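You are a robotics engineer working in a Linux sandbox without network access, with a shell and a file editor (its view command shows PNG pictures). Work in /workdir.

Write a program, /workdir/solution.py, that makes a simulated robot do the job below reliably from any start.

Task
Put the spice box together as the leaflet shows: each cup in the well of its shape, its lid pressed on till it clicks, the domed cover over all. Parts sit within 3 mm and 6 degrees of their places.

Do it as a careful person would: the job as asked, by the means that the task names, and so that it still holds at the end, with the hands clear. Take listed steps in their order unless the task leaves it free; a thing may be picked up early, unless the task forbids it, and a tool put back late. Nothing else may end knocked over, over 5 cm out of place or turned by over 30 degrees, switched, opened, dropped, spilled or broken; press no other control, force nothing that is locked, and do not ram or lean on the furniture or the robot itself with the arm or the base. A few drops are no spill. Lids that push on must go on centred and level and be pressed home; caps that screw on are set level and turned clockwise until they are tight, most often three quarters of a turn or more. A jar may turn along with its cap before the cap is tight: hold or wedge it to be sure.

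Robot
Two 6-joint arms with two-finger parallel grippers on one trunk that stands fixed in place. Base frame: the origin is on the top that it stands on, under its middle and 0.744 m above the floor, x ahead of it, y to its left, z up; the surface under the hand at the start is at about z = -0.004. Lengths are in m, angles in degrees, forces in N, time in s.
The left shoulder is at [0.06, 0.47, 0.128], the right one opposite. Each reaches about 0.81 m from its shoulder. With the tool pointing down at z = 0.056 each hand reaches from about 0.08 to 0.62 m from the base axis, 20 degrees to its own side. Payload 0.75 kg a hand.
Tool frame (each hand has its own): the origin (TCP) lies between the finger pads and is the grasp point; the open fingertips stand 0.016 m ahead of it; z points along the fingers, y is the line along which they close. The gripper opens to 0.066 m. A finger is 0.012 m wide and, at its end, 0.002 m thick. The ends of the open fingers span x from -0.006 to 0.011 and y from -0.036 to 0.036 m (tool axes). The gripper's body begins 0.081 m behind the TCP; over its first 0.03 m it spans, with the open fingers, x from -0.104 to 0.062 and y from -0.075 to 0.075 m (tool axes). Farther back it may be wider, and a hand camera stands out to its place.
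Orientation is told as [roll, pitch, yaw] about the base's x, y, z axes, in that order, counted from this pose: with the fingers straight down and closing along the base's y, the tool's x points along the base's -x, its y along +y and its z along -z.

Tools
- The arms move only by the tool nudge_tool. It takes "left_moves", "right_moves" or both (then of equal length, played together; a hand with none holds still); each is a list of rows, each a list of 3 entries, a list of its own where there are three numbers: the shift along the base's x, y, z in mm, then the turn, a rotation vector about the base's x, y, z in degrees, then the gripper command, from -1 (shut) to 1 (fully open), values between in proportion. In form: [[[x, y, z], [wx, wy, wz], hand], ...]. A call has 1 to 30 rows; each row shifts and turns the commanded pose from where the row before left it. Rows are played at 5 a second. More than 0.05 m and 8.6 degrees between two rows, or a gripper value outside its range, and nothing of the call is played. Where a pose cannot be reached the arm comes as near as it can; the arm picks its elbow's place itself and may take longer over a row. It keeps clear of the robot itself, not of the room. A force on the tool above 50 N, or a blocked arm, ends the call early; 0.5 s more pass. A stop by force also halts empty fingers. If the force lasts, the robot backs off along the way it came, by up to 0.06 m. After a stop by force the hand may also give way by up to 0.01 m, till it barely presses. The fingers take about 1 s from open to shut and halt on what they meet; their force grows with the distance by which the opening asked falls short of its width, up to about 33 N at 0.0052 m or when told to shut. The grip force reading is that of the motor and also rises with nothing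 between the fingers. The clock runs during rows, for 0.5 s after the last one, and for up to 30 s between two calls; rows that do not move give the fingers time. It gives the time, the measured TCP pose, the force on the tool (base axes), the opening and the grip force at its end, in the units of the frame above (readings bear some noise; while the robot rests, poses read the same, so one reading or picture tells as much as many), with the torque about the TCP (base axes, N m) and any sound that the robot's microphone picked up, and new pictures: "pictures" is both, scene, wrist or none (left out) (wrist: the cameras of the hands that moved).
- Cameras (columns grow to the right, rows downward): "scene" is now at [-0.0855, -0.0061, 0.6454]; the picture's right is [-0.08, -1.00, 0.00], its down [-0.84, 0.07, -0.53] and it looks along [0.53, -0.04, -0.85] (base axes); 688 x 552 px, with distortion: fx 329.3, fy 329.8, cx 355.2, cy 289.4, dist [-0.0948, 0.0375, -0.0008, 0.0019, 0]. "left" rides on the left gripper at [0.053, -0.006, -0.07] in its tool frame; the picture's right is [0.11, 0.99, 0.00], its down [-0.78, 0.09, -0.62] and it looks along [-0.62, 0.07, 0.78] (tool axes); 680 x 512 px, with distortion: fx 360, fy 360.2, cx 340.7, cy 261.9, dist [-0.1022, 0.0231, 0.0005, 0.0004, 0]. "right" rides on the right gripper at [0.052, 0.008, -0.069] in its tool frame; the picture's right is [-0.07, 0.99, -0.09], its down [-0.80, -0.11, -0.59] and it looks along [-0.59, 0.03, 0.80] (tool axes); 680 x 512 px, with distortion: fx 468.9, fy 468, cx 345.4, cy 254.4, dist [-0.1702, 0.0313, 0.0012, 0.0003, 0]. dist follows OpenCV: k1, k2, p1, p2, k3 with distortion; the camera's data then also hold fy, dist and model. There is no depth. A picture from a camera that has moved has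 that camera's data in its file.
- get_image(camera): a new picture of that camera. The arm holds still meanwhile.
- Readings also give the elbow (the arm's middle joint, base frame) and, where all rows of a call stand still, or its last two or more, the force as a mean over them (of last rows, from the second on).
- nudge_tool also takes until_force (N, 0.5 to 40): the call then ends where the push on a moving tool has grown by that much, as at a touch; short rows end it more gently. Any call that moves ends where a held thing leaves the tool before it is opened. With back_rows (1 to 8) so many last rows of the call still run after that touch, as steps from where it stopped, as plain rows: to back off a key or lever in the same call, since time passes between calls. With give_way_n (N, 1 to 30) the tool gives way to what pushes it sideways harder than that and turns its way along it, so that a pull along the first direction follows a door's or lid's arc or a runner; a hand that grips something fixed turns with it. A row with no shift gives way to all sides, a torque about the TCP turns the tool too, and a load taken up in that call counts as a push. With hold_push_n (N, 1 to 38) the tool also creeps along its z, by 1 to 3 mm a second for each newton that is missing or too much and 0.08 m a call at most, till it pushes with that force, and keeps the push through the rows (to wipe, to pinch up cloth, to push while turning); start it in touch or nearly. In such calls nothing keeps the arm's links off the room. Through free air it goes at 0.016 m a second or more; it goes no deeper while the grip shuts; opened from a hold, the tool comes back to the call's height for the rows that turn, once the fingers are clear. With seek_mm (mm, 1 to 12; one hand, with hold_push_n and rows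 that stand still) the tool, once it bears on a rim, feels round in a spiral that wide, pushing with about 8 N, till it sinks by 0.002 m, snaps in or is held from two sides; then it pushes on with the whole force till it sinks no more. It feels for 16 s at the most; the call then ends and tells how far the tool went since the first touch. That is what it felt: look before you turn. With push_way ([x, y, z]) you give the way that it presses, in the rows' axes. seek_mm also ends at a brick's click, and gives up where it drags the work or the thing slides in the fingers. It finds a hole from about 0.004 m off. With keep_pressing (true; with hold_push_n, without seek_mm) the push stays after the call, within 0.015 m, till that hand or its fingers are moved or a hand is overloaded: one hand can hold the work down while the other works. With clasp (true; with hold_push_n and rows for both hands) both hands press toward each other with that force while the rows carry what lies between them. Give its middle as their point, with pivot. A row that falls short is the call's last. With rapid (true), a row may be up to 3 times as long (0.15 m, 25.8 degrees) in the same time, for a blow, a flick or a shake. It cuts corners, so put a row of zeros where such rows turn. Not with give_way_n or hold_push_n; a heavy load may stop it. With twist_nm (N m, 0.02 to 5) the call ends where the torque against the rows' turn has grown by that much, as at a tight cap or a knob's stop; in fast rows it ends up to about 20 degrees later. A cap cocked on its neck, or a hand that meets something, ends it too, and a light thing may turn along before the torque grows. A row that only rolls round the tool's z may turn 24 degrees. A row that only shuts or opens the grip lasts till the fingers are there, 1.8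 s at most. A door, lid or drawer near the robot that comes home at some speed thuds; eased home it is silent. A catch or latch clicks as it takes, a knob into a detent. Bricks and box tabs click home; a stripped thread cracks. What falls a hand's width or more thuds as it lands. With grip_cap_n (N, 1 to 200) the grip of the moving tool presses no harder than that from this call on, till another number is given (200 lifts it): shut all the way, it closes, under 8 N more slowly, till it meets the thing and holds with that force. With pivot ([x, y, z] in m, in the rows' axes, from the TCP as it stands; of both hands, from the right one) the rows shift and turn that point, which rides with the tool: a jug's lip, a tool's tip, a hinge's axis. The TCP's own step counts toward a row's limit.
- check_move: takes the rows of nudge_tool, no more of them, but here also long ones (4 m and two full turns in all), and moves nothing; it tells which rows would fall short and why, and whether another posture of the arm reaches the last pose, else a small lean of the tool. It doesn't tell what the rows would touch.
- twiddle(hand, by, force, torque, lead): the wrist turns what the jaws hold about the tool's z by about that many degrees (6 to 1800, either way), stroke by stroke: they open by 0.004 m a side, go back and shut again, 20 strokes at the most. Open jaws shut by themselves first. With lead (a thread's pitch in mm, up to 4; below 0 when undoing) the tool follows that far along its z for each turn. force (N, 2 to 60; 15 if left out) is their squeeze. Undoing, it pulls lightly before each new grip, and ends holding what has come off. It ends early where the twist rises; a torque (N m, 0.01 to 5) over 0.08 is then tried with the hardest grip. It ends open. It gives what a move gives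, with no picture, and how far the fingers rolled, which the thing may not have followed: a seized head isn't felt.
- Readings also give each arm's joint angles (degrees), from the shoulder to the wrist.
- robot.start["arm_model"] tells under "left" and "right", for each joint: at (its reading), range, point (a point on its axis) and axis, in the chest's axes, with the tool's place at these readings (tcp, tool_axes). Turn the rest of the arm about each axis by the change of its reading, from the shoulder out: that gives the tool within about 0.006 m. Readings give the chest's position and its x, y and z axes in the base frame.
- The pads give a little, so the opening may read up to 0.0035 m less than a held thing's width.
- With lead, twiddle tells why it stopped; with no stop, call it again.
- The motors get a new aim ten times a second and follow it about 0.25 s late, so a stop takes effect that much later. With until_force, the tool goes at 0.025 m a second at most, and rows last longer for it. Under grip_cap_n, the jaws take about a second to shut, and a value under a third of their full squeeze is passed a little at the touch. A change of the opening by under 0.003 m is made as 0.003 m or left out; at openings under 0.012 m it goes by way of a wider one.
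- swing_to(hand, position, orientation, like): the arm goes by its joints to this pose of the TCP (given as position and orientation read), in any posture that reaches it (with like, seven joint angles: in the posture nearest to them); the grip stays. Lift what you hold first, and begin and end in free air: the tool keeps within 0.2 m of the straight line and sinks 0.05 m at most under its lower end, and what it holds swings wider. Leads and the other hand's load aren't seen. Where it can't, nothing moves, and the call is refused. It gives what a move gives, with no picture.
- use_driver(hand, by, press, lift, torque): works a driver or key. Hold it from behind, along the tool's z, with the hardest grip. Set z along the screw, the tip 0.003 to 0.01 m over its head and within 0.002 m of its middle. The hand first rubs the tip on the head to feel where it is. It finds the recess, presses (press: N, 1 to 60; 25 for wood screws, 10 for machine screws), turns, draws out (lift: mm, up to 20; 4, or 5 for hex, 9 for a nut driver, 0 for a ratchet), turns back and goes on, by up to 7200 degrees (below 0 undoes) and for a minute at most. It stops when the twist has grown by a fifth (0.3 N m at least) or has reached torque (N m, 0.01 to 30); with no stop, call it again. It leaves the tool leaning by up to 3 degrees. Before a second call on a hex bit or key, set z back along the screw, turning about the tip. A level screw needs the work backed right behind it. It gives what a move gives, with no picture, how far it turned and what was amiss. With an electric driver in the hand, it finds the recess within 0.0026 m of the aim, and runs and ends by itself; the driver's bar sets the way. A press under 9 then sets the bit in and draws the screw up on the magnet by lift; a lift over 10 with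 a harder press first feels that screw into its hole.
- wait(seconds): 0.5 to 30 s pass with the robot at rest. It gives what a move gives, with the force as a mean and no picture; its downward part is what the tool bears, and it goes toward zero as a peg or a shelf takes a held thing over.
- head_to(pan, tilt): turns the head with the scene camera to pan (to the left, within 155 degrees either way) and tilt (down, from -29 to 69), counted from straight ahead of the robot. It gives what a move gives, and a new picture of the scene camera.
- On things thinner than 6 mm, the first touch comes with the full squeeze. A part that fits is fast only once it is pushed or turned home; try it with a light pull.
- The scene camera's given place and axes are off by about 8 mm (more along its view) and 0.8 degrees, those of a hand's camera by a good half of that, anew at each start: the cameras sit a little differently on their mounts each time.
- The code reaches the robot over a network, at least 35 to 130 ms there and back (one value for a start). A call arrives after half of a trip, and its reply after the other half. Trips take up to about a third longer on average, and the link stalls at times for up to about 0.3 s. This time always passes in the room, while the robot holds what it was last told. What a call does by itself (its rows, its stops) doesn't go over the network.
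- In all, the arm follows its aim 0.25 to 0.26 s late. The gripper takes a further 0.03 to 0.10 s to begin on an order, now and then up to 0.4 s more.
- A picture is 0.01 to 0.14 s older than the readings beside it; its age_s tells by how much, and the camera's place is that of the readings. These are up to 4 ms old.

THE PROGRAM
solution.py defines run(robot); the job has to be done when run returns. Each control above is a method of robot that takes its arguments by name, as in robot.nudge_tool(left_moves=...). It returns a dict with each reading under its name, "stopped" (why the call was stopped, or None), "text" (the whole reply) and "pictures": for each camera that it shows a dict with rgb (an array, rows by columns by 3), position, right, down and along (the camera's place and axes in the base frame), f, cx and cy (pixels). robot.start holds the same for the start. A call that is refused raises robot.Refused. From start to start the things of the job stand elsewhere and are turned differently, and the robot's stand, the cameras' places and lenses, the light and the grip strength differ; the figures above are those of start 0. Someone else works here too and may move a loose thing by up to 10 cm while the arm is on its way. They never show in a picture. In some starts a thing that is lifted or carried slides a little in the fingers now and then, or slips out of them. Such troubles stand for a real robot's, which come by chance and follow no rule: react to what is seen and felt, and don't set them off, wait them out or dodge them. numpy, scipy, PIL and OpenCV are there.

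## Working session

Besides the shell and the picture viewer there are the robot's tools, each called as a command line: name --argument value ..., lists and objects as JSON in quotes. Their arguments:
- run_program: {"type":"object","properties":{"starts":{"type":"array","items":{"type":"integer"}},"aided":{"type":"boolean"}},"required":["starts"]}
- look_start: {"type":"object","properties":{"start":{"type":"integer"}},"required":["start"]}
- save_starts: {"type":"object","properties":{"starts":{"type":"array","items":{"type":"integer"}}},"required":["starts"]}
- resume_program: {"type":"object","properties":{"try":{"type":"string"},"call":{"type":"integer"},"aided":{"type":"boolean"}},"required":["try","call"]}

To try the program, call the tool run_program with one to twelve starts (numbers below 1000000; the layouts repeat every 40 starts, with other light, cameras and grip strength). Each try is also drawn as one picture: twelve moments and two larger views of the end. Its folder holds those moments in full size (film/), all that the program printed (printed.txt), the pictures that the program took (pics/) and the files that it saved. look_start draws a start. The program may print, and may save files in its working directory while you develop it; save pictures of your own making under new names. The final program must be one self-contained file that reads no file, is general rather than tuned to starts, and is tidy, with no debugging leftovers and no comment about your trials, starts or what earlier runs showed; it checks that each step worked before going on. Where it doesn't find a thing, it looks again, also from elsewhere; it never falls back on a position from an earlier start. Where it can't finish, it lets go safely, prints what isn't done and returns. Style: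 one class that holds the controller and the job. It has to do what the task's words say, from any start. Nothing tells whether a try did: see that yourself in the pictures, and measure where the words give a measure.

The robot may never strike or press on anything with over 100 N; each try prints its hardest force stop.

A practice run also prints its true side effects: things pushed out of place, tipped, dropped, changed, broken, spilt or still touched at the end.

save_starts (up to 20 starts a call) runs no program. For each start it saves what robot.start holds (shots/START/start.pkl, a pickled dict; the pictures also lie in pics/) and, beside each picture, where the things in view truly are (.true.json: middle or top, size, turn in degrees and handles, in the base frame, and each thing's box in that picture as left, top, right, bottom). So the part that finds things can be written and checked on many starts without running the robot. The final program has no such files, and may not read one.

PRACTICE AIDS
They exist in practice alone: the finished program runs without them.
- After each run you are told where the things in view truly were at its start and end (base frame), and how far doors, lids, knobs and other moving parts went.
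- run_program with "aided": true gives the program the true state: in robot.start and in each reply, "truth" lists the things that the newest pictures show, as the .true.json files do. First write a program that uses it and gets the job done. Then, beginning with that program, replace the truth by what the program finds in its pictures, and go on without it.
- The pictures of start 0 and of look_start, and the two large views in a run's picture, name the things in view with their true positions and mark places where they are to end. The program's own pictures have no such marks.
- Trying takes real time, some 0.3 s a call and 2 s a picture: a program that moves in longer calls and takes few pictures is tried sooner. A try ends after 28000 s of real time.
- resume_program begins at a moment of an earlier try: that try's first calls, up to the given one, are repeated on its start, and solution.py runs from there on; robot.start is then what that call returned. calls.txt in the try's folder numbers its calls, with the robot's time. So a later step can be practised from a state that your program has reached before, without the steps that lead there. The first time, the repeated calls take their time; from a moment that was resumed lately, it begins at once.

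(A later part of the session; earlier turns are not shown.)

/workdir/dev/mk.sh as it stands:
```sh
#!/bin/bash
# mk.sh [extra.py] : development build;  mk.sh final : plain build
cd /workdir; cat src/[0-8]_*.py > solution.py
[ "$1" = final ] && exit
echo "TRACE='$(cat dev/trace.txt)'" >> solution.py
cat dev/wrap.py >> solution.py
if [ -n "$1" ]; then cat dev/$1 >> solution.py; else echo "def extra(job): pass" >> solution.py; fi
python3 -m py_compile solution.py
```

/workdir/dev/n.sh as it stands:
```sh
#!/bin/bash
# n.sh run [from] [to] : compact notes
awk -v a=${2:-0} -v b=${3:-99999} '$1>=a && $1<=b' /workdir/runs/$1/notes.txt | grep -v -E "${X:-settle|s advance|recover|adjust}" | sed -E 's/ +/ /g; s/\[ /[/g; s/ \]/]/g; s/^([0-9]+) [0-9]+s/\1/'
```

View /tmp/m.png

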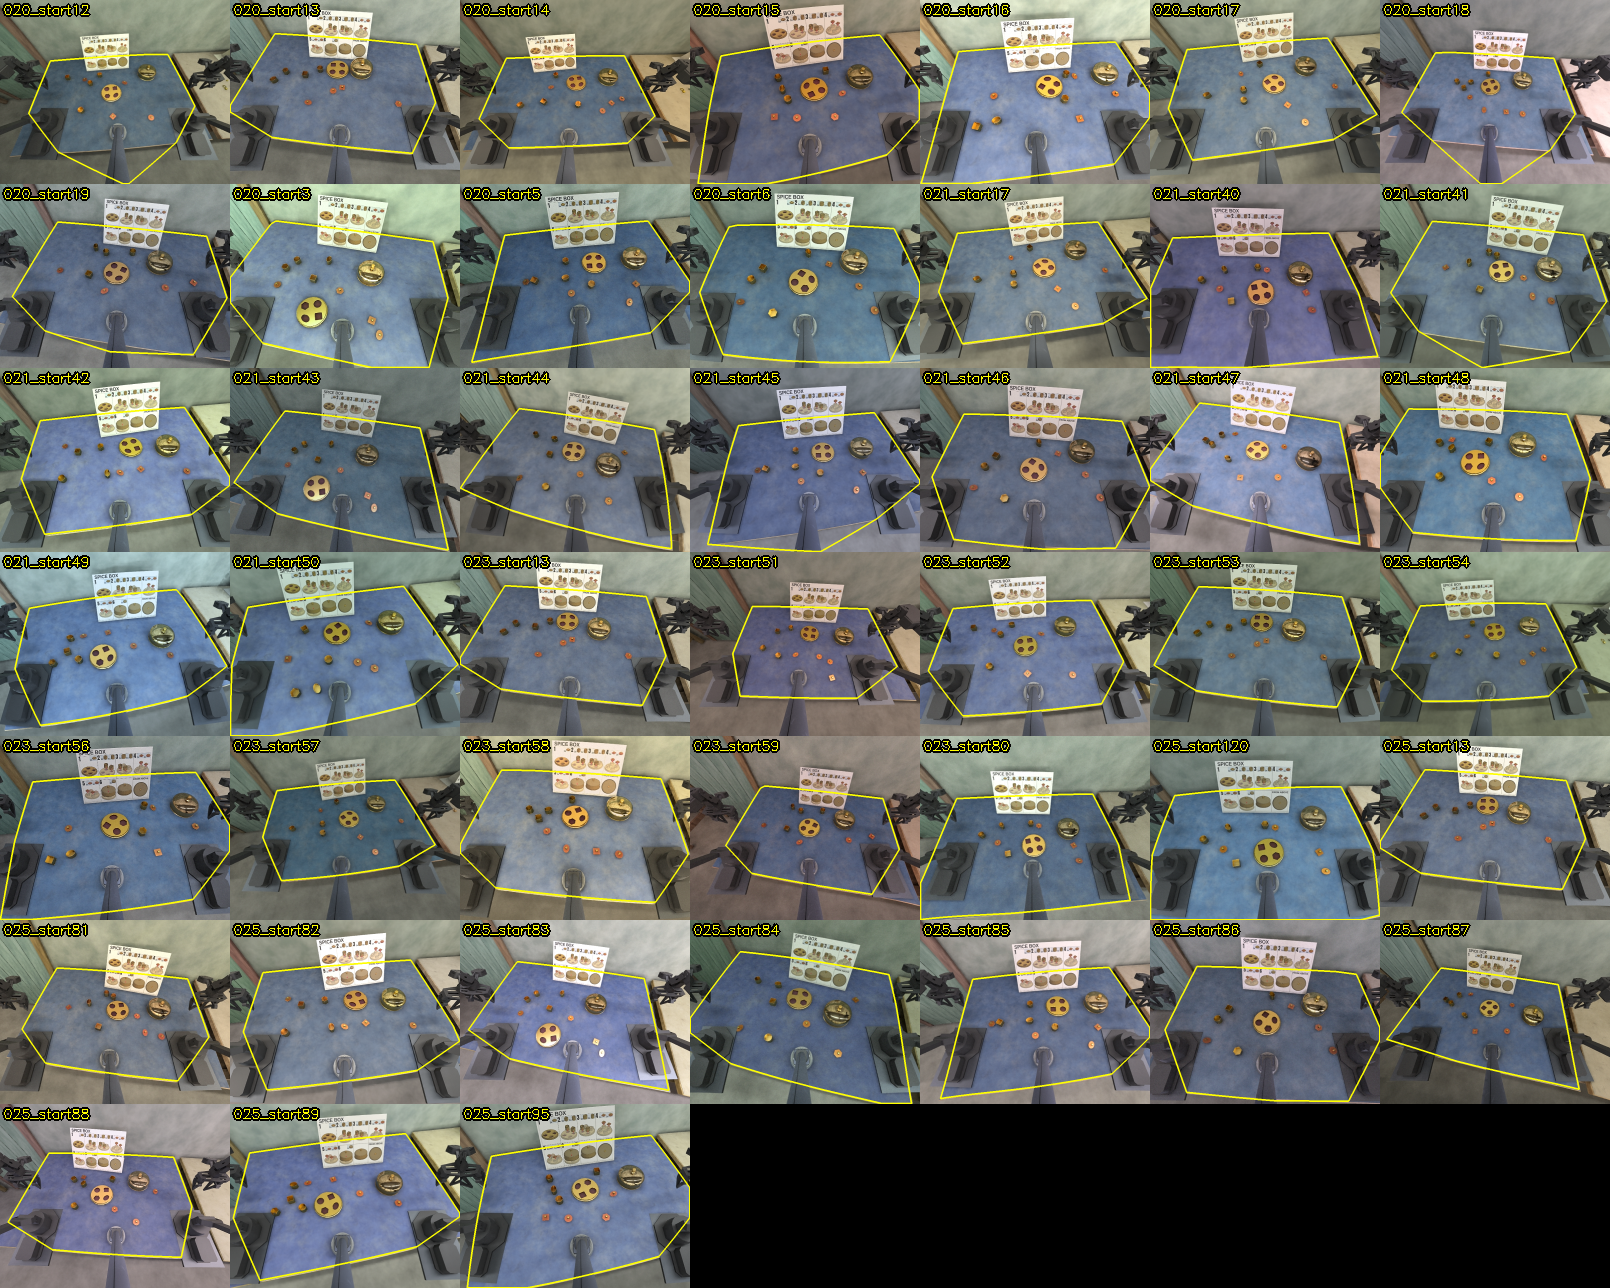

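```bash
cd /workdir/dev; python3 sum.py 025 | cut -c1-220
```

```text
== 025_start13 569 772s real 711 Fmax 43 checks 0 short 0 circles 0 relays 0
  seat [0.7 0.7 2.6] [0.9 -0. 0.3] [0.5 0.6 2.5] [0.9 -0. 1.7] [0.8 -0.4 0.9] [0.1 -0.6 0.4] [0.3 0.2 0.7] [0.6 -1.3 1.3] [1.4 0.3 0.1]
  snap ['24', '33', '37', '29'] minq {'held': 0.83, 'track base': 0.74}
     114 156s held 3 q0.93/132 [-1. 0.9 -3.3] [0.3 0.3 -0.1] pinch [5.1 -1.6 10.7] w32.2
     116 158s held 3 q0.91/120 [1.3 -1.1 3.5] [-0.3 -0.6 0.] pinch [3.5 -0.5 7.5] w32.2
== 025_start81 550 720s real 651 Fmax 43 checks 0 short 0 circles 6 relays 0
  seat [0.4 1.2 0.9] [0.3 0.3 0.2] [0.5 0.6 0.9] [0.6 0.2 0.6] [0.2 0.3 0.1] [0.6 0.6 0.2] [0. 0.1 0.6] [0.1 0.4 0.8] [0.6 -0.4 0.2]
  snap ['17', '17', '24', '17'] minq {'held': 0.78, 'track base': 0.8}
== 025_start82 610 791s real 735 Fmax 44 checks 0 short 0 circles 3 relays 2
  seat [0.6 0.6 0.4] [0.6 0. 0.7] [0.3 0.2 0.6] [0.8 -0.2 0.4] [0.5 0.1 0.5] [0.7 -0.4 0.2] [0.1 -0.1 0.2] [0.5 -0.9 0.9] [1.3 0.3 0.5]
  snap ['17', '10', '17', '24'] minq {'held': 0.77, 'track base': 0.8}
   134 180s !! advance the square cup is not where it was
== 025_start83 647 860s real 774 Fmax 42 checks 0 short 0 circles 0 relays 2
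  seat [0.4 0.1 1.4] [0.5 0.7 1.] [0.3 -0.1 1.8] [0.2 -0. 0.4] [0.3 0.4 1.9] [0.2 -0.3 0.5] [0.6 -1.2 1.8] [0.7 -0.7 1.4] [0.4 0.8 0.9]
  snap ['24', '29', '17', '24'] minq {'held': 0.73, 'track base': 0.75}
== 025_start84 595 771s real 699 Fmax 42 checks 0 short 0 circles 0 relays 0
  seat [0.6 0.8 2.4] [0.3 1.5 3.5] [0.4 0.2 0.5] [0.6 0.3 0.3] [0.2 -0.4 0.8] [0.1 0.3 0.4] [0.6 0.9 0.6] [0.3 -0.2 1.6] [0.1 -0.1 0.1] [0.8 -0.1 0.5]
  snap ['17', '17', '33', '29'] minq {'held': 0.79, 'track base': 0.73}
   232 300s !! advance the round cup is not quite home
   339 439s !! advance the hexagonal cup is not where it was
== 025_start85 584 750s real 696 Fmax 43 checks 0 short 0 circles 2 relays 1
  seat [0.4 -0.2 1.6] [0.1 0.5 0.5] [0.3 0.2 1.6] [0.4 -0.5 0.7] [0.2 -0.1 0.6] [0.2 -0.2 0.2] [0.6 -0.6 1.6] [1.2 -1. 0.9] [0.9 0.5 0.7]
  snap ['33', '29', '29', '24'] minq {'held': 0.8, 'track base': 0.74}
     317 406s held 3 q0.84/104 [-2.3 1. -5.5] [1.4 3.2 0.] pinch [7.6 0.2 15.3] w36.7
   320 409s !! advance the hexagonal cup has tilted in the fingers
     462 588s held 3 q0.95/90 [0.5 -0.4 0.3] [-0.2 -0.2 -5.4] pinch [5. -0. 8.4] w12.1
== 025_start86 602 876s real 812 Fmax 41 checks 1 short 0 circles 7 relays 0
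  seat [0.6 0.3 1.] [0.2 0.4 0.8] [0.4 0.1 0.6] [0.8 0.3 1.] [0.5 0.7 0.2] [0.8 0.1 1.7] [0.6 -0.7 1.4] [0.7 -1.4 1.9]
  snap ['24', '24', '29', '17'] minq {'held': 0.78, 'track base': 0.74}
   529 724s !! advance the base is not where it was
   537 742s !! advance the base is not where it was
   545 759s !! advance the base is not where it was
   553 777s !! advance the base is not where it was
   561 795s !! advance the base is not where it was
   569 813s !! advance the base is not where it was
   577 831s !! advance the base is not where it was
   585 849s !! advance the base is not where it was
== 025_start87 549 694s real 632 Fmax 41 checks 0 short 0 circles 2 relays 0
  seat [0.3 0.4 0.4] [0.6 -0.2 0.8] [0.3 -0. 0.4] [0.5 -0.3 0.3] [0.2 0.4 1.3] [0.4 0.1 0.4] [0.1 0.1 0.6] [0.2 -0.3 0.6] [0.7 -0.7 0.8]
  snap ['29', '29', '33', '29'] minq {'held': 0.78, 'track base': 0.84}
== 025_start88 547 713s real 641 Fmax 42 checks 0 short 0 circles 1 relays 0
  seat [0.8 -0.2 0.3] [0.4 -0.7 0.4] [0.5 -0.7 1.4] [0.7 -0.8 0.3] [0.2 -0.1 0.8] [0.1 0.2 0.7] [0.4 0. 0.9] [0.1 -1.3 0.9] [1.8 0.1 0.5]
  snap ['24', '29', '24', '24'] minq {'held': 0.82, 'track base': 0.81}
== 025_start89 568 750s real 665 Fmax 40 checks 0 short 0 circles 4 relays 0
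  seat [0.4 0.4 0.8] [0.7 -0.2 0.7] [1. -1.3 1.2] [0.9 -0. 0.5] [0.2 -0.2 0.2] [0.3 -0.1 0.6] [0.2 -0.3 0.3] [1.1 0.7 1.2] [1.5 0.5 0.4]
  snap ['10', '24', '17', '24'] minq {'held': 0.82, 'track base': 0.83}
== 025_start95 566 723s real 675 Fmax 40 checks 0 short 0 circles 6 relays 0
  seat [0.2 0.8 0.7] [0.3 0.8 0.5] [0.4 -0.6 0.8] [0.7 0.9 1.4] [0.3 0.4 0.4] [0.2 -0.3 0.5] [0.5 0.3 0.5] [0.2 0.4 0.6] [0.2 0.9 0.3]
  snap ['24', '24', '17', '29'] minq {'held': 0.8, 'track base': 0.83}
   234 318s !! advance the oval cup is not where it was
     559 711s held 3 q0.83/109 [0.1 -1.3 -4.4] [-0.5 -0.2 -0.] pinch [6.1 -0.1 14.2] w21.7
== 025_start120 580 807s real 726 Fmax 43 checks 0 short 0 circles 1 relays 0
  seat [0.3 0.2 0.5] [0.7 -1.3 0.7] [0.1 0. 1.1] [0.6 -0.4 0.9] [0.1 -0.2 0.3] [0.7 -0.9 0.5] [0.2 0.1 0.7] [1.1 -0.1 1.] [1. 0. 0.3]
  snap ['33', '29', '33', '29'] minq {'held': 0.77, 'track base': 0.8}
   43 77s !! survey the cover is not where it was
     573 791s held 66 q0.86/106 [-3.2 -1.2 3.2] [-0. 0.8 0.] pinch [6.6 0.2 5.2] w21.5
```

```bash
cd /workdir/dev; grep -n "truth" wrap.py | cut -c1-220; ./mk.sh
```

```text
13:        for t in o.get('truth',[]): s.T[t['name']]=dict(t,n=s.n)
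23:            s.calls.append((s.n,name,k,{a:b for a,b in o.items() if a not in('pictures','truth','text')}))
29:        return dict(parts={p.name:(None if p.pose is None else p.pose.copy(),(p.on_base,p.seated)) for p in s.parts},arms=[(a.offsets,a.mount_error,a.shoulder,a.held and a.held.name,a.in_hand,a.mount) for a in s.arms]
```

run_program --starts '[20,21,22,23,24,25,26,27,28,29,86]'

```text
start 20: the program ran to its end; ended at 698 s after 551 calls; force stops 0; side effects: none; picture: runs/026_start20/film.png
truly, at the start (base frame, m): spice box base middle [0.251, 0.176, 0.007], turned 84.0 degrees; round spice cup middle [-0.006, 0.278, 0.016], turned 29.0 degrees; square spice cup middle [0.427, 0.253, 0.016], turned -160.0 degrees; hexagonal spice cup middle [0.28, 0.057, 0.016], turned 8.0 degrees; oval spice cup middle [0.082, 0.262, 0.016], turned -147.0 degrees; domed cover middle [0.303, -0.222, 0.046], turned -101.0 degrees; round copper lid middle [0.058, -0.283, 0.008], turned 40.0 degrees; square copper lid middle [0.317, -0.014, 0.008], turned 35.0 degrees; hexagonal copper lid middle [0.378, -0.014, 0.008], turned -69.0 degrees; oval copper lid middle [0.263, 0.524, 0.008], turned -29.0 degrees; leaflet middle [0.574, -0.015, 0.137], turned -99.0 degrees
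truly, at the end (base frame, m): spice box base middle [0.251, 0.175, 0.007], turned 84.0 degrees; domed cover middle [0.251, 0.176, 0.055], turned -61.0 degrees
The spice box is put together.

start 21: the program ran to its end; ended at 691 s after 549 calls; force stops 0; side effects: none; picture: runs/026_start21/film.png
truly, at the start (base frame, m): spice box base middle [0.342, 0.011, 0.005], turned -45.0 degrees; round spice cup middle [0.145, 0.079, 0.015], turned 164.0 degrees; square spice cup middle [0.399, 0.197, 0.015], turned 157.0 degrees; hexagonal spice cup middle [0.499, -0.061, 0.015], turned 178.0 degrees; oval spice cup middle [0.433, 0.125, 0.015], turned -165.0 degrees; domed cover middle [0.377, -0.342, 0.046], turned 85.0 degrees; round copper lid middle [0.203, -0.206, 0.007], turned 103.0 degrees; square copper lid middle [0.299, -0.188, 0.007], turned 161.0 degrees; hexagonal copper lid middle [0.207, -0.421, 0.007], turned 173.0 degrees; oval copper lid middle [0.084, 0.012, 0.007], turned -95.0 degrees; leaflet middle [0.643, -0.174, 0.127], turned -97.0 degrees
truly, at the end (base frame, m): spice box base middle [0.342, 0.011, 0.005], turned -45.0 degrees; round spice cup middle [0.342, 0.057, 0.019], turned -168.0 degrees; square spice cup middle [0.388, 0.011, 0.019], turned -135.0 degrees; hexagonal spice cup middle [0.295, 0.011, 0.019], turned -165.0 degrees; oval spice cup middle [0.342, -0.035, 0.019], turned -180.0 degrees; domed cover middle [0.342, 0.01, 0.055], turned 130.0 degrees
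Trouble: the round cup is not where it was
The spice box is put together.

start 22: the program ran to its end; ended at 777 s after 584 calls; force stops 0; side effects: none; picture: runs/026_start22/film.png
truly, at the start (base frame, m): spice box base middle [0.333, -0.015, 0.005], turned -111.0 degrees; round spice cup middle [0.316, 0.333, 0.014], turned 72.0 degrees; square spice cup middle [0.349, 0.415, 0.014], turned -97.0 degrees; hexagonal spice cup middle [0.248, 0.26, 0.014], turned -146.0 degrees; oval spice cup middle [0.351, 0.182, 0.014], turned 177.0 degrees; domed cover middle [0.318, -0.34, 0.047], turned 170.0 degrees; round copper lid middle [0.041, -0.105, 0.007], turned -50.0 degrees; square copper lid middle [0.443, -0.133, 0.007], turned 178.0 degrees; hexagonal copper lid middle [0.491, 0.165, 0.007], turned -121.0 degrees; oval copper lid middle [0.236, -0.134, 0.007], turned -127.0 degrees; leaflet middle [0.639, 0.024, 0.138], turned -96.0 degrees
truly, at the end (base frame, m): spice box base middle [0.333, -0.015, 0.005], turned -111.0 degrees; round spice cup middle [0.377, 0.004, 0.02], turned 66.0 degrees; square spice cup middle [0.352, -0.057, 0.019], turned 69.0 degrees; hexagonal spice cup middle [0.315, 0.029, 0.019], turned -171.0 degrees; oval spice cup middle [0.29, -0.033, 0.019], turned 114.0 degrees; domed cover middle [0.334, -0.015, 0.055], turned 162.0 degrees; round copper lid middle [0.377, 0.003, 0.044], turned 139.0 degrees; square copper lid middle [0.352, -0.057, 0.043], turned 159.0 degrees; hexagonal copper lid middle [0.315, 0.029, 0.043], turned 8.0 degrees; oval copper lid middle [0.29, -0.033, 0.043], turned -63.0 degrees
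Trouble: the cover is not where it was
The spice box is put together.

start 23: the program ran to its end; ended at 662 s after 510 calls; force stops 0; side effects: none; picture: runs/026_start23/film.png
truly, at the start (base frame, m): spice box base middle [0.273, 0.023, -0.001], turned -85.0 degrees; round spice cup middle [0.415, 0.361, 0.009], turned -77.0 degrees; square spice cup middle [0.397, 0.109, 0.009], turned 152.0 degrees; hexagonal spice cup middle [0.2, 0.257, 0.009], turned 29.0 degrees; oval spice cup middle [0.353, 0.274, 0.009], turned -56.0 degrees; domed cover middle [0.232, -0.209, 0.04], turned -87.0 degrees; round copper lid middle [0.224, 0.399, 0.001], turned 122.0 degrees; square copper lid middle [0.098, 0.043, 0.001], turned -94.0 degrees; hexagonal copper lid middle [0.442, 0.008, 0.001], turned -35.0 degrees; oval copper lid middle [0.163, 0.2, 0.001], turned 158.0 degrees; leaflet middle [0.593, -0.056, 0.129], turned -85.0 degrees
truly, at the end (base frame, m): spice box base middle [0.273, 0.023, -0.001], turned -85.0 degrees; round spice cup middle [0.302, 0.058, 0.013], turned -117.0 degrees; square spice cup middle [0.308, -0.007, 0.013], turned -174.0 degrees; hexagonal spice cup middle [0.238, 0.053, 0.013], turned 35.0 degrees; oval spice cup middle [0.243, -0.012, 0.013], turned -40.0 degrees; domed cover middle [0.273, 0.022, 0.049], turned -85.0 degrees; round copper lid middle [0.302, 0.058, 0.037], turned -98.0 degrees; square copper lid middle [0.308, -0.007, 0.037], turned -85.0 degrees; hexagonal copper lid middle [0.238, 0.053, 0.037], turned 94.0 degrees; oval copper lid middle [0.243, -0.012, 0.037], turned 142.0 degrees
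The spice box is put together.

start 24: the program ran to its end; ended at 815 s after 606 calls; force stops 0; side effects: none; picture: runs/026_start24/film.png
truly, at the start (base frame, m): spice box base middle [0.378, -0.15, 0.004], turned -86.0 degrees; round spice cup middle [0.294, 0.114, 0.013], turned 118.0 degrees; square spice cup middle [0.381, 0.275, 0.013], turned 162.0 degrees; hexagonal spice cup middle [0.173, 0.288, 0.013], turned 132.0 degrees; oval spice cup middle [0.373, 0.085, 0.013], turned 143.0 degrees; domed cover middle [0.404, -0.351, 0.043], turned 105.0 degrees; round copper lid middle [0.195, -0.144, 0.005], turned 97.0 degrees; square copper lid middle [0.193, 0.163, 0.005], turned -78.0 degrees; hexagonal copper lid middle [0.173, -0.034, 0.005], turned 116.0 degrees; oval copper lid middle [0.317, -0.481, 0.005], turned 143.0 degrees; leaflet middle [0.605, 0.014, 0.125], turned -100.0 degrees
truly, at the end (base frame, m): spice box base middle [0.379, -0.15, 0.004], turned -86.0 degrees; round spice cup middle [0.408, -0.116, 0.017], turned 48.0 degrees; square spice cup middle [0.412, -0.18, 0.017], turned -176.0 degrees; hexagonal spice cup middle [0.345, -0.121, 0.017], turned 34.0 degrees; oval spice cup middle [0.349, -0.184, 0.017], turned -42.0 degrees; domed cover middle [0.378, -0.151, 0.052], turned 124.0 degrees; round copper lid middle [0.408, -0.116, 0.04], turned 147.0 degrees; hexagonal copper lid middle [0.345, -0.121, 0.04], turned 93.0 degrees
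The spice box is put together.

start 25: the program ran to its end; ended at 497 s after 348 calls; force stops 0; side effects: none; picture: runs/026_start25/film.png
truly, at the start (base frame, m): spice box base middle [0.168, -0.055, -0.001], turned -102.0 degrees; round spice cup middle [0.218, 0.306, 0.009], turned -98.0 degrees; square spice cup middle [0.418, 0.003, 0.009], turned 100.0 degrees; hexagonal spice cup middle [0.479, 0.174, 0.009], turned -107.0 degrees; oval spice cup middle [0.246, 0.22, 0.009], turned 158.0 degrees; domed cover middle [0.228, -0.307, 0.041], turned -94.0 degrees; round copper lid middle [0.287, 0.334, 0.001], turned -170.0 degrees; square copper lid middle [0.187, -0.505, 0.001], turned 150.0 degrees; hexagonal copper lid middle [0.38, -0.2, 0.001], turned -85.0 degrees; oval copper lid middle [0.078, -0.254, 0.001], turned 50.0 degrees; leaflet middle [0.559, -0.167, 0.116], turned -99.0 degrees
truly, at the end (base frame, m): spice box base middle [0.168, -0.055, -0.001], turned -102.0 degrees; round spice cup middle [0.208, -0.03, 0.013], turned 129.0 degrees; square spice cup middle [0.193, -0.094, 0.013], turned 78.0 degrees; hexagonal spice cup middle [0.143, -0.016, 0.013], turned 138.0 degrees; oval spice cup middle [0.128, -0.081, 0.013], turned 123.0 degrees; domed cover middle [0.228, -0.307, 0.041], turned -94.0 degrees; round copper lid middle [0.287, 0.334, 0.001], turned -170.0 degrees; square copper lid middle [0.187, -0.505, 0.001], turned 150.0 degrees; hexagonal copper lid middle [0.38, -0.2, 0.001], turned -85.0 degrees; oval copper lid middle [0.078, -0.254, 0.001], turned 50.0 degrees
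Trouble: the square lid cannot be brought to its place
Trouble: the square lid cannot be brought to its place
Trouble: the square lid cannot be brought to its place
Trouble: the square lid cannot be brought to its place
Trouble: the square lid cannot be brought to its place
Trouble: the square lid cannot be brought to its place
Trouble: the square lid cannot be brought to its place
Trouble: the square lid cannot be brought to its place
Not in place: square lid, round lid, oval lid, hexagonal lid, cover

start 26: the program ran to its end; ended at 794 s after 628 calls; force stops 0; side effects: none; picture: runs/026_start26/film.png
truly, at the start (base frame, m): spice box base middle [0.323, 0.102, 0.004], turned -24.0 degrees; round spice cup middle [0.147, 0.263, 0.013], turned 149.0 degrees; square spice cup middle [0.389, 0.267, 0.013], turned 122.0 degrees; hexagonal spice cup middle [0.255, 0.389, 0.013], turned -93.0 degrees; oval spice cup middle [0.187, 0.073, 0.013], turned -31.0 degrees; domed cover middle [0.363, -0.157, 0.043], turned -98.0 degrees; round copper lid middle [0.226, -0.316, 0.005], turned -89.0 degrees; square copper lid middle [0.072, -0.251, 0.005], turned 4.0 degrees; hexagonal copper lid middle [0.15, -0.138, 0.005], turned 61.0 degrees; oval copper lid middle [0.232, 0.261, 0.005], turned 173.0 degrees; leaflet middle [0.591, 0.087, 0.136], turned -92.0 degrees
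truly, at the end (base frame, m): spice box base middle [0.322, 0.102, 0.004], turned -25.0 degrees; domed cover middle [0.322, 0.102, 0.052], turned -47.0 degrees
Trouble: the square lid is not where it was
The spice box is put together.

start 27: the program ran to its end; ended at 837 s after 641 calls; force stops 0; side effects: none; picture: runs/026_start27/film.png
truly, at the start (base frame, m): spice box base middle [0.223, 0.131, 0.005], turned -37.0 degrees; round spice cup middle [0.381, 0.249, 0.014], turned 154.0 degrees; square spice cup middle [0.048, 0.247, 0.014], turned -20.0 degrees; hexagonal spice cup middle [0.233, 0.387, 0.014], turned -98.0 degrees; oval spice cup middle [0.267, 0.449, 0.014], turned 177.0 degrees; domed cover middle [0.413, -0.161, 0.046], turned -172.0 degrees; round copper lid middle [0.161, -0.159, 0.007], turned 47.0 degrees; square copper lid middle [0.391, 0.089, 0.007], turned -10.0 degrees; hexagonal copper lid middle [0.217, -0.044, 0.007], turned 8.0 degrees; oval copper lid middle [0.387, 0.323, 0.007], turned -104.0 degrees; leaflet middle [0.596, 0.256, 0.126], turned -82.0 degrees
truly, at the end (base frame, m): spice box base middle [0.224, 0.13, 0.005], turned -37.0 degrees; round spice cup middle [0.218, 0.176, 0.019], turned 130.0 degrees; square spice cup middle [0.269, 0.136, 0.019], turned 53.0 degrees; hexagonal spice cup middle [0.178, 0.124, 0.019], turned 143.0 degrees; oval spice cup middle [0.23, 0.084, 0.019], turned -174.0 degrees; domed cover middle [0.224, 0.13, 0.054], turned 179.0 degrees; round copper lid middle [0.218, 0.176, 0.042], turned 24.0 degrees; square copper lid middle [0.269, 0.136, 0.042], turned -36.0 degrees; hexagonal copper lid middle [0.178, 0.124, 0.042], turned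 21.0 degrees; oval copper lid middle [0.23, 0.084, 0.042], turned -176.0 degrees; leaflet middle [0.596, 0.256, 0.126], turned -82.0 degrees
Trouble: the cover is not where it was
Trouble: the right hand does not get where it should
Trouble: the right hand does not get where it should
The spice box is put together.

start 28: the program ran to its end; ended at 836 s after 627 calls; force stops 0; side effects: none; picture: runs/026_start28/film.png
truly, at the start (base frame, m): spice box base middle [0.424, 0.071, 0.006], turned -31.0 degrees; round spice cup middle [0.46, 0.222, 0.016], turned 28.0 degrees; square spice cup middle [0.127, 0.052, 0.016], turned 0.0 degrees; hexagonal spice cup middle [0.355, 0.251, 0.016], turned -136.0 degrees; oval spice cup middle [0.187, 0.128, 0.016], turned 26.0 degrees; domed cover middle [0.568, -0.267, 0.047], turned 76.0 degrees; round copper lid middle [0.122, 0.276, 0.008], turned 155.0 degrees; square copper lid middle [0.484, -0.119, 0.008], turned -57.0 degrees; hexagonal copper lid middle [0.277, -0.241, 0.008], turned -91.0 degrees; oval copper lid middle [0.353, -0.287, 0.008], turned -30.0 degrees; leaflet middle [0.657, 0.115, 0.134], turned -85.0 degrees
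truly, at the end (base frame, m): spice box base middle [0.424, 0.072, 0.006], turned -30.0 degrees; domed cover middle [0.423, 0.073, 0.056], turned 106.0 degrees
Trouble: the round cup has not stayed in its place
Trouble: the round cup is not where it was
The spice box is put together.

start 29: the program ran to its end; ended at 1624 s after 1091 calls; force stops 0; side effects: none; picture: runs/026_start29/film.png
truly, at the start (base frame, m): spice box base middle [0.219, 0.019, 0.003], turned -5.0 degrees; round spice cup middle [0.372, 0.045, 0.013], turned 160.0 degrees; square spice cup middle [0.284, 0.257, 0.013], turned -25.0 degrees; hexagonal spice cup middle [0.378, -0.062, 0.013], turned -158.0 degrees; oval spice cup middle [0.123, 0.269, 0.013], turned 157.0 degrees; domed cover middle [0.235, -0.258, 0.046], turned 127.0 degrees; round copper lid middle [0.093, -0.344, 0.005], turned 71.0 degrees; square copper lid middle [0.413, 0.144, 0.005], turned 26.0 degrees; hexagonal copper lid middle [0.025, -0.282, 0.005], turned -15.0 degrees; oval copper lid middle [0.026, 0.127, 0.005], turned -12.0 degrees; leaflet middle [0.548, -0.039, 0.132], turned -99.0 degrees
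truly, at the end (base frame, m): spice box base middle [0.219, 0.019, 0.003], turned -5.0 degrees; round spice cup middle [0.402, 0.044, 0.016], turned 85.0 degrees; square spice cup middle [0.256, 0.049, 0.018], turned -95.0 degrees; hexagonal spice cup middle [0.378, -0.062, 0.013], turned -158.0 degrees; oval spice cup middle [0.123, 0.269, 0.013], turned 157.0 degrees; domed cover middle [0.235, -0.258, 0.046], turned 127.0 degrees; round copper lid middle [0.093, -0.344, 0.005], turned 71.0 degrees; square copper lid middle [0.413, 0.144, 0.005], turned 26.0 degrees; hexagonal copper lid middle [0.025, -0.282, 0.005], turned -15.0 degrees; oval copper lid middle [0.026, 0.127, 0.005], turned -12.0 degrees
Trouble: stopped in row 5 (left hand): the held thing left the tool; the commanded pose is now the measured one
Trouble: the round cup is not to be found
Trouble: the round cup is not to be found
Trouble: the round cup is not to be found
Trouble: the round cup is not to be found
Trouble: the round cup is not to be found
Trouble: the round cup is not to be found
Trouble: the round cup is not to be found
Not in place: round cup, oval cup, hexagonal cup, square lid, round lid, oval lid, hexagonal lid, cover

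start 86: the program ran to its end; ended at 783 s after 579 calls; force stops 0; side effects: none; picture: runs/026_start86/film.png
truly, at the start (base frame, m): spice box base middle [0.232, 0.006, 0.006], turned -35.0 degrees; round spice cup middle [0.239, 0.284, 0.015], turned -23.0 degrees; square spice cup middle [0.312, 0.231, 0.015], turned 158.0 degrees; hexagonal spice cup middle [0.058, 0.147, 0.015], turned 103.0 degrees; oval spice cup middle [0.415, -0.025, 0.015], turned 26.0 degrees; domed cover middle [0.35, -0.286, 0.046], turned 85.0 degrees; round copper lid middle [0.069, -0.342, 0.008], turned -85.0 degrees; square copper lid middle [0.343, -0.144, 0.008], turned -118.0 degrees; hexagonal copper lid middle [0.2, -0.289, 0.008], turned -74.0 degrees; oval copper lid middle [0.118, 0.326, 0.008], turned -95.0 degrees; leaflet middle [0.559, -0.049, 0.132], turned -96.0 degrees
truly, at the end (base frame, m): spice box base middle [0.232, 0.007, 0.006], turned -34.0 degrees; round spice cup middle [0.223, 0.051, 0.02], turned -42.0 degrees; square spice cup middle [0.276, 0.015, 0.02], turned 147.0 degrees; hexagonal spice cup middle [0.187, -0.002, 0.02], turned 26.0 degrees; oval spice cup middle [0.24, -0.038, 0.02], turned -170.0 degrees; domed cover middle [0.232, 0.007, 0.054], turned 110.0 degrees; round copper lid middle [0.223, 0.051, 0.043], turned 165.0 degrees; square copper lid middle [0.276, 0.015, 0.043], turned -33.0 degrees; oval copper lid middle [0.24, -0.038, 0.043], turned -172.0 degrees
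Trouble: the square cup is not quite home
The spice box is put together.
```

```bash
cd /workdir/dev; python3 sum.py 026 | cut -c1-220 | uniq -f2 | head -70; X='adjust' ./n.sh 026_start29 150 200 | cut -c1-170 | head -40
```

```text
== 026_start20 551 698s real 637 Fmax 46 checks 0 short 0 circles 0 relays 1
  seat [0.3 -0.7 1.8] [0.3 -0.2 0.6] [0.3 -0.7 1.9] [0.7 0.7 0.7] [0.4 0.5 0.3] [0.3 -0. 0.4] [0.6 -1.1 1.6] [1.7 -0.5 0.8] [0.7 0.5 0.5]
  snap ['10', '17', '10', '17'] minq {'held': 0.77, 'track base': 0.8}
     116 166s held 3 q0.94/133 [0.3 -0.4 -6.7] [-0.7 -0.4 0.1] pinch [3.5 0.1 16.2] w32.7
== 026_start21 549 691s real 642 Fmax 45 checks 0 short 0 circles 0 relays 0
  seat [0.5 -0.4 0.4] [0.1 -0.1 0.4] [0.9 0.6 0.7] [0.8 0.1 0.5] [0.1 0.3 0.4] [0.4 -0.1 0.2] [0.1 -0.2 0.8] [0.7 -1. 1.6] [0.8 0.3 0.3]
  snap ['24', '24', '10', '10'] minq {'held': 0.74, 'track base': 0.87}
   171 226s !! advance the round cup is not where it was
== 026_start22 584 777s real 688 Fmax 49 checks 0 short 0 circles 1 relays 0
  seat [0.2 0.4 0.9] [0.2 1.5 2.4] [0.6 0.3 2.] [0.6 0.3 0.5] [0.1 0.2 0.7] [0.7 1. 1.7] [1.4 -0.2 3.1] [0.5 -1.4 0.7] [0.1 -0.1 0.4]
  snap ['10', '10', '17', '10'] minq {'held': 0.77, 'track base': 0.78}
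   40 66s !! survey the cover is not where it was
== 026_start23 510 662s real 596 Fmax 46 checks 0 short 0 circles 1 relays 0
  seat [0.1 0.6 0.6] [0.3 -0. 1.1] [0.1 -0.7 0.6] [0.2 -0.1 0.8] [0.2 0.1 1.] [0.4 -0.2 1.8] [0.1 0.3 3.2] [0.6 -0.7 1.5] [0.8 -1.4 0.2]
  snap ['10', '6.0', '10', '6.0'] minq {'held': 0.81, 'track base': 0.79}
     453 582s held 3 q0.99/86 [3.8 -0.2 0.4] [-0.2 -0.5 4.4] pinch [6. -0.3 9.1] w11.9
== 026_start24 606 815s real 739 Fmax 43 checks 0 short 0 circles 0 relays 3
  seat [0.6 0.6 0.1] [0.1 0.1 0.3] [0.9 1.5 2.6] [0. -0. 0.5] [0.2 0. 0.5] [0.2 0.3 0.2] [0.2 -0.1 2.4] [1.4 -0.6 0.7] [0.1 0.4 0.4]
  snap ['6.0', '10', '6.0', '10'] minq {'held': 0.8, 'track base': 0.8}
== 026_start25 348 497s real 479 Fmax 43 checks 0 short 0 circles 0 relays 0
  seat [0.8 -0.1 0.2] [0.1 -0.2 0.2] [0.1 -0.8 0.3] [0.2 -0.6 0.4]
  snap [] minq {'held': 0.85, 'track base': 0.79}
   337 440s !! advance the square lid cannot be brought to its place
== 026_start26 628 794s real 752 Fmax 41 checks 0 short 0 circles 3 relays 4
  seat [0.5 0.5 0.2] [0.2 -0. 0.3] [0.2 0.5 1.] [0.6 0.3 0.5] [0.4 -0.3 0.4] [0.1 -0. 0.4] [0.2 0.2 0.2] [1.1 -1.3 1.1] [1. -0.7 0.7]
  snap ['6.0', '10', '10', '10'] minq {'held': 0.76, 'track base': 0.84}
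   359 452s !! advance the square lid is not where it was
     508 640s held 3 q0.93/91 [0.3 0.5 0.2] [-0.1 -0.2 5.6] pinch [3.8 0.3 7.8] w11.6
== 026_start27 641 837s real 794 Fmax 42 checks 0 short 0 circles 4 relays 0
  seat [0.4 0.5 0.7] [0.7 -0.3 0.2] [0.9 0.6 1.2] [0.7 -0.7 0.6] [0.5 -0.3 1.] [0.4 -0.3 0.4] [0.7 -0.2 4.] [0.5 -0.6 1.7] [1.3 -0.5 0.7]
  snap ['29', '29', '37', '24'] minq {'held': 0.7, 'track base': 0.76}
   40 67s !! survey the cover is not where it was
   585 749s !! advance the right hand does not get where it should
== 026_start28 627 836s real 756 Fmax 46 checks 0 short 0 circles 0 relays 2
  seat [0.5 -0.1 0.9] [0.1 0.2 0.6] [0.7 0.1 1.6] [0.8 -0.6 0.3] [0.2 0.1 0.4] [0.4 -0.2 0.4] [0.4 -0.4 1.] [0.9 -0.7 1.3] [1.6 -0. 0.5]
  snap ['24', '10', '17', '10'] minq {'held': 0.72, 'track base': 0.76}
     201 272s held 66 q0.87/116 [-1.1 2.4 1.2] [7.6 2.8 0.] pinch [2.7 0.7 7.2] w39.0
   213 283s !! advance the round cup has not stayed in its place
   224 290s !! advance the round cup is not where it was
== 026_start29 1091 1624s real 1204 Fmax 37 checks 0 short 0 circles 1 relays 0
  seat [0.3 0.6 0.9]
  snap [] minq {'held': 0.83, 'track base': 0.88}
   179 246s !! advance stopped in row 5 (left hand): the held thing left the tool; the commanded pose is now the measured o
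   313 448s !! advance the round cup is not to be found
== 026_start86 579 783s real 700 Fmax 42 checks 1 short 0 circles 5 relays 0
  seat [1.3 0.8 3.8] [0.4 0.6 1.5] [0.5 0.2 1.] [0.3 -0.3 0.8] [0.6 -0.3 0.9] [0.5 0.8 1.1] [0.9 0.4 2.] [0.2 -0.1 1.] [0.9 -1.2 1.1] [0.6 -0.3 0.7]
  snap ['24', '24', '33', '17'] minq {'held': 0.82, 'track base': 0.76}
   164 225s !! advance the square cup is not quite home
150 press 20 [-0.5 0.1 1.] F [1.2 -0.2 22.5]
151 press 24 [-0.3 0.1 0.8] F [0.2 0.9 24.8]
152 press 28 [-0.2 -0.1 -1.1] F [1.2 -2. 27.7]
153 press 30 [0.7 0.4 -4.1] F [-2.2 2.1 24.6]
154 press 32 [1. 0.9 -5.] F [-3.7 9. 31.2]
155 press 34 [1. 0.8 -5.5] F [2.4 3.6 30.9]
156 press 38 [1.1 0.6 -5.5] F [2.3 2.9 37.1]
162 track base q0.91/194 [-0. -0. -0.] [-0. 0. 0.1] z-0.0
162 seat look_over q0.87 [0.3 0.6 0.9]
162 seat check_seated q0.87 [0.3 0.6 0.9]
162 sits square cup q0.92/131 [-0. -0.2 0.1] [-0.1 -0.1 0.1]
162 advance round cup
167 PLAN round cup left e0.2 lean-0 final [376.3 46.6] [192.9 57.2] 0.8s
171 track round cup q0.89/153 [0.2 -0.2 -0.2] [0. 0. -0.] z-0.5
172 settle 1 [-0.2 0.7 -0.4] [0. 0.1 -0.]
173 track round cup q0.87/149 [-0.5 -0.2 -0.2] [0.2 0.2 0.] z-0.7
175 settle 2 [-0.7 -0.6 -0.6] [-0.1 -0.1 -0.2]
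177 held 3 q0.89/143 [-0.8 -0. 0.2] [0.2 -0.2 0.] pinch [4.5 -0.5 8.4] w40.8
179 TEXT ['stopped in row 5 (left hand): the held thing left the tool; the commanded pose is now the measured one']
179 !! advance stopped in row 5 (left hand): the held thing left the tool; the commanded pose is now the measured one
179 recover
182 advance round cup
```

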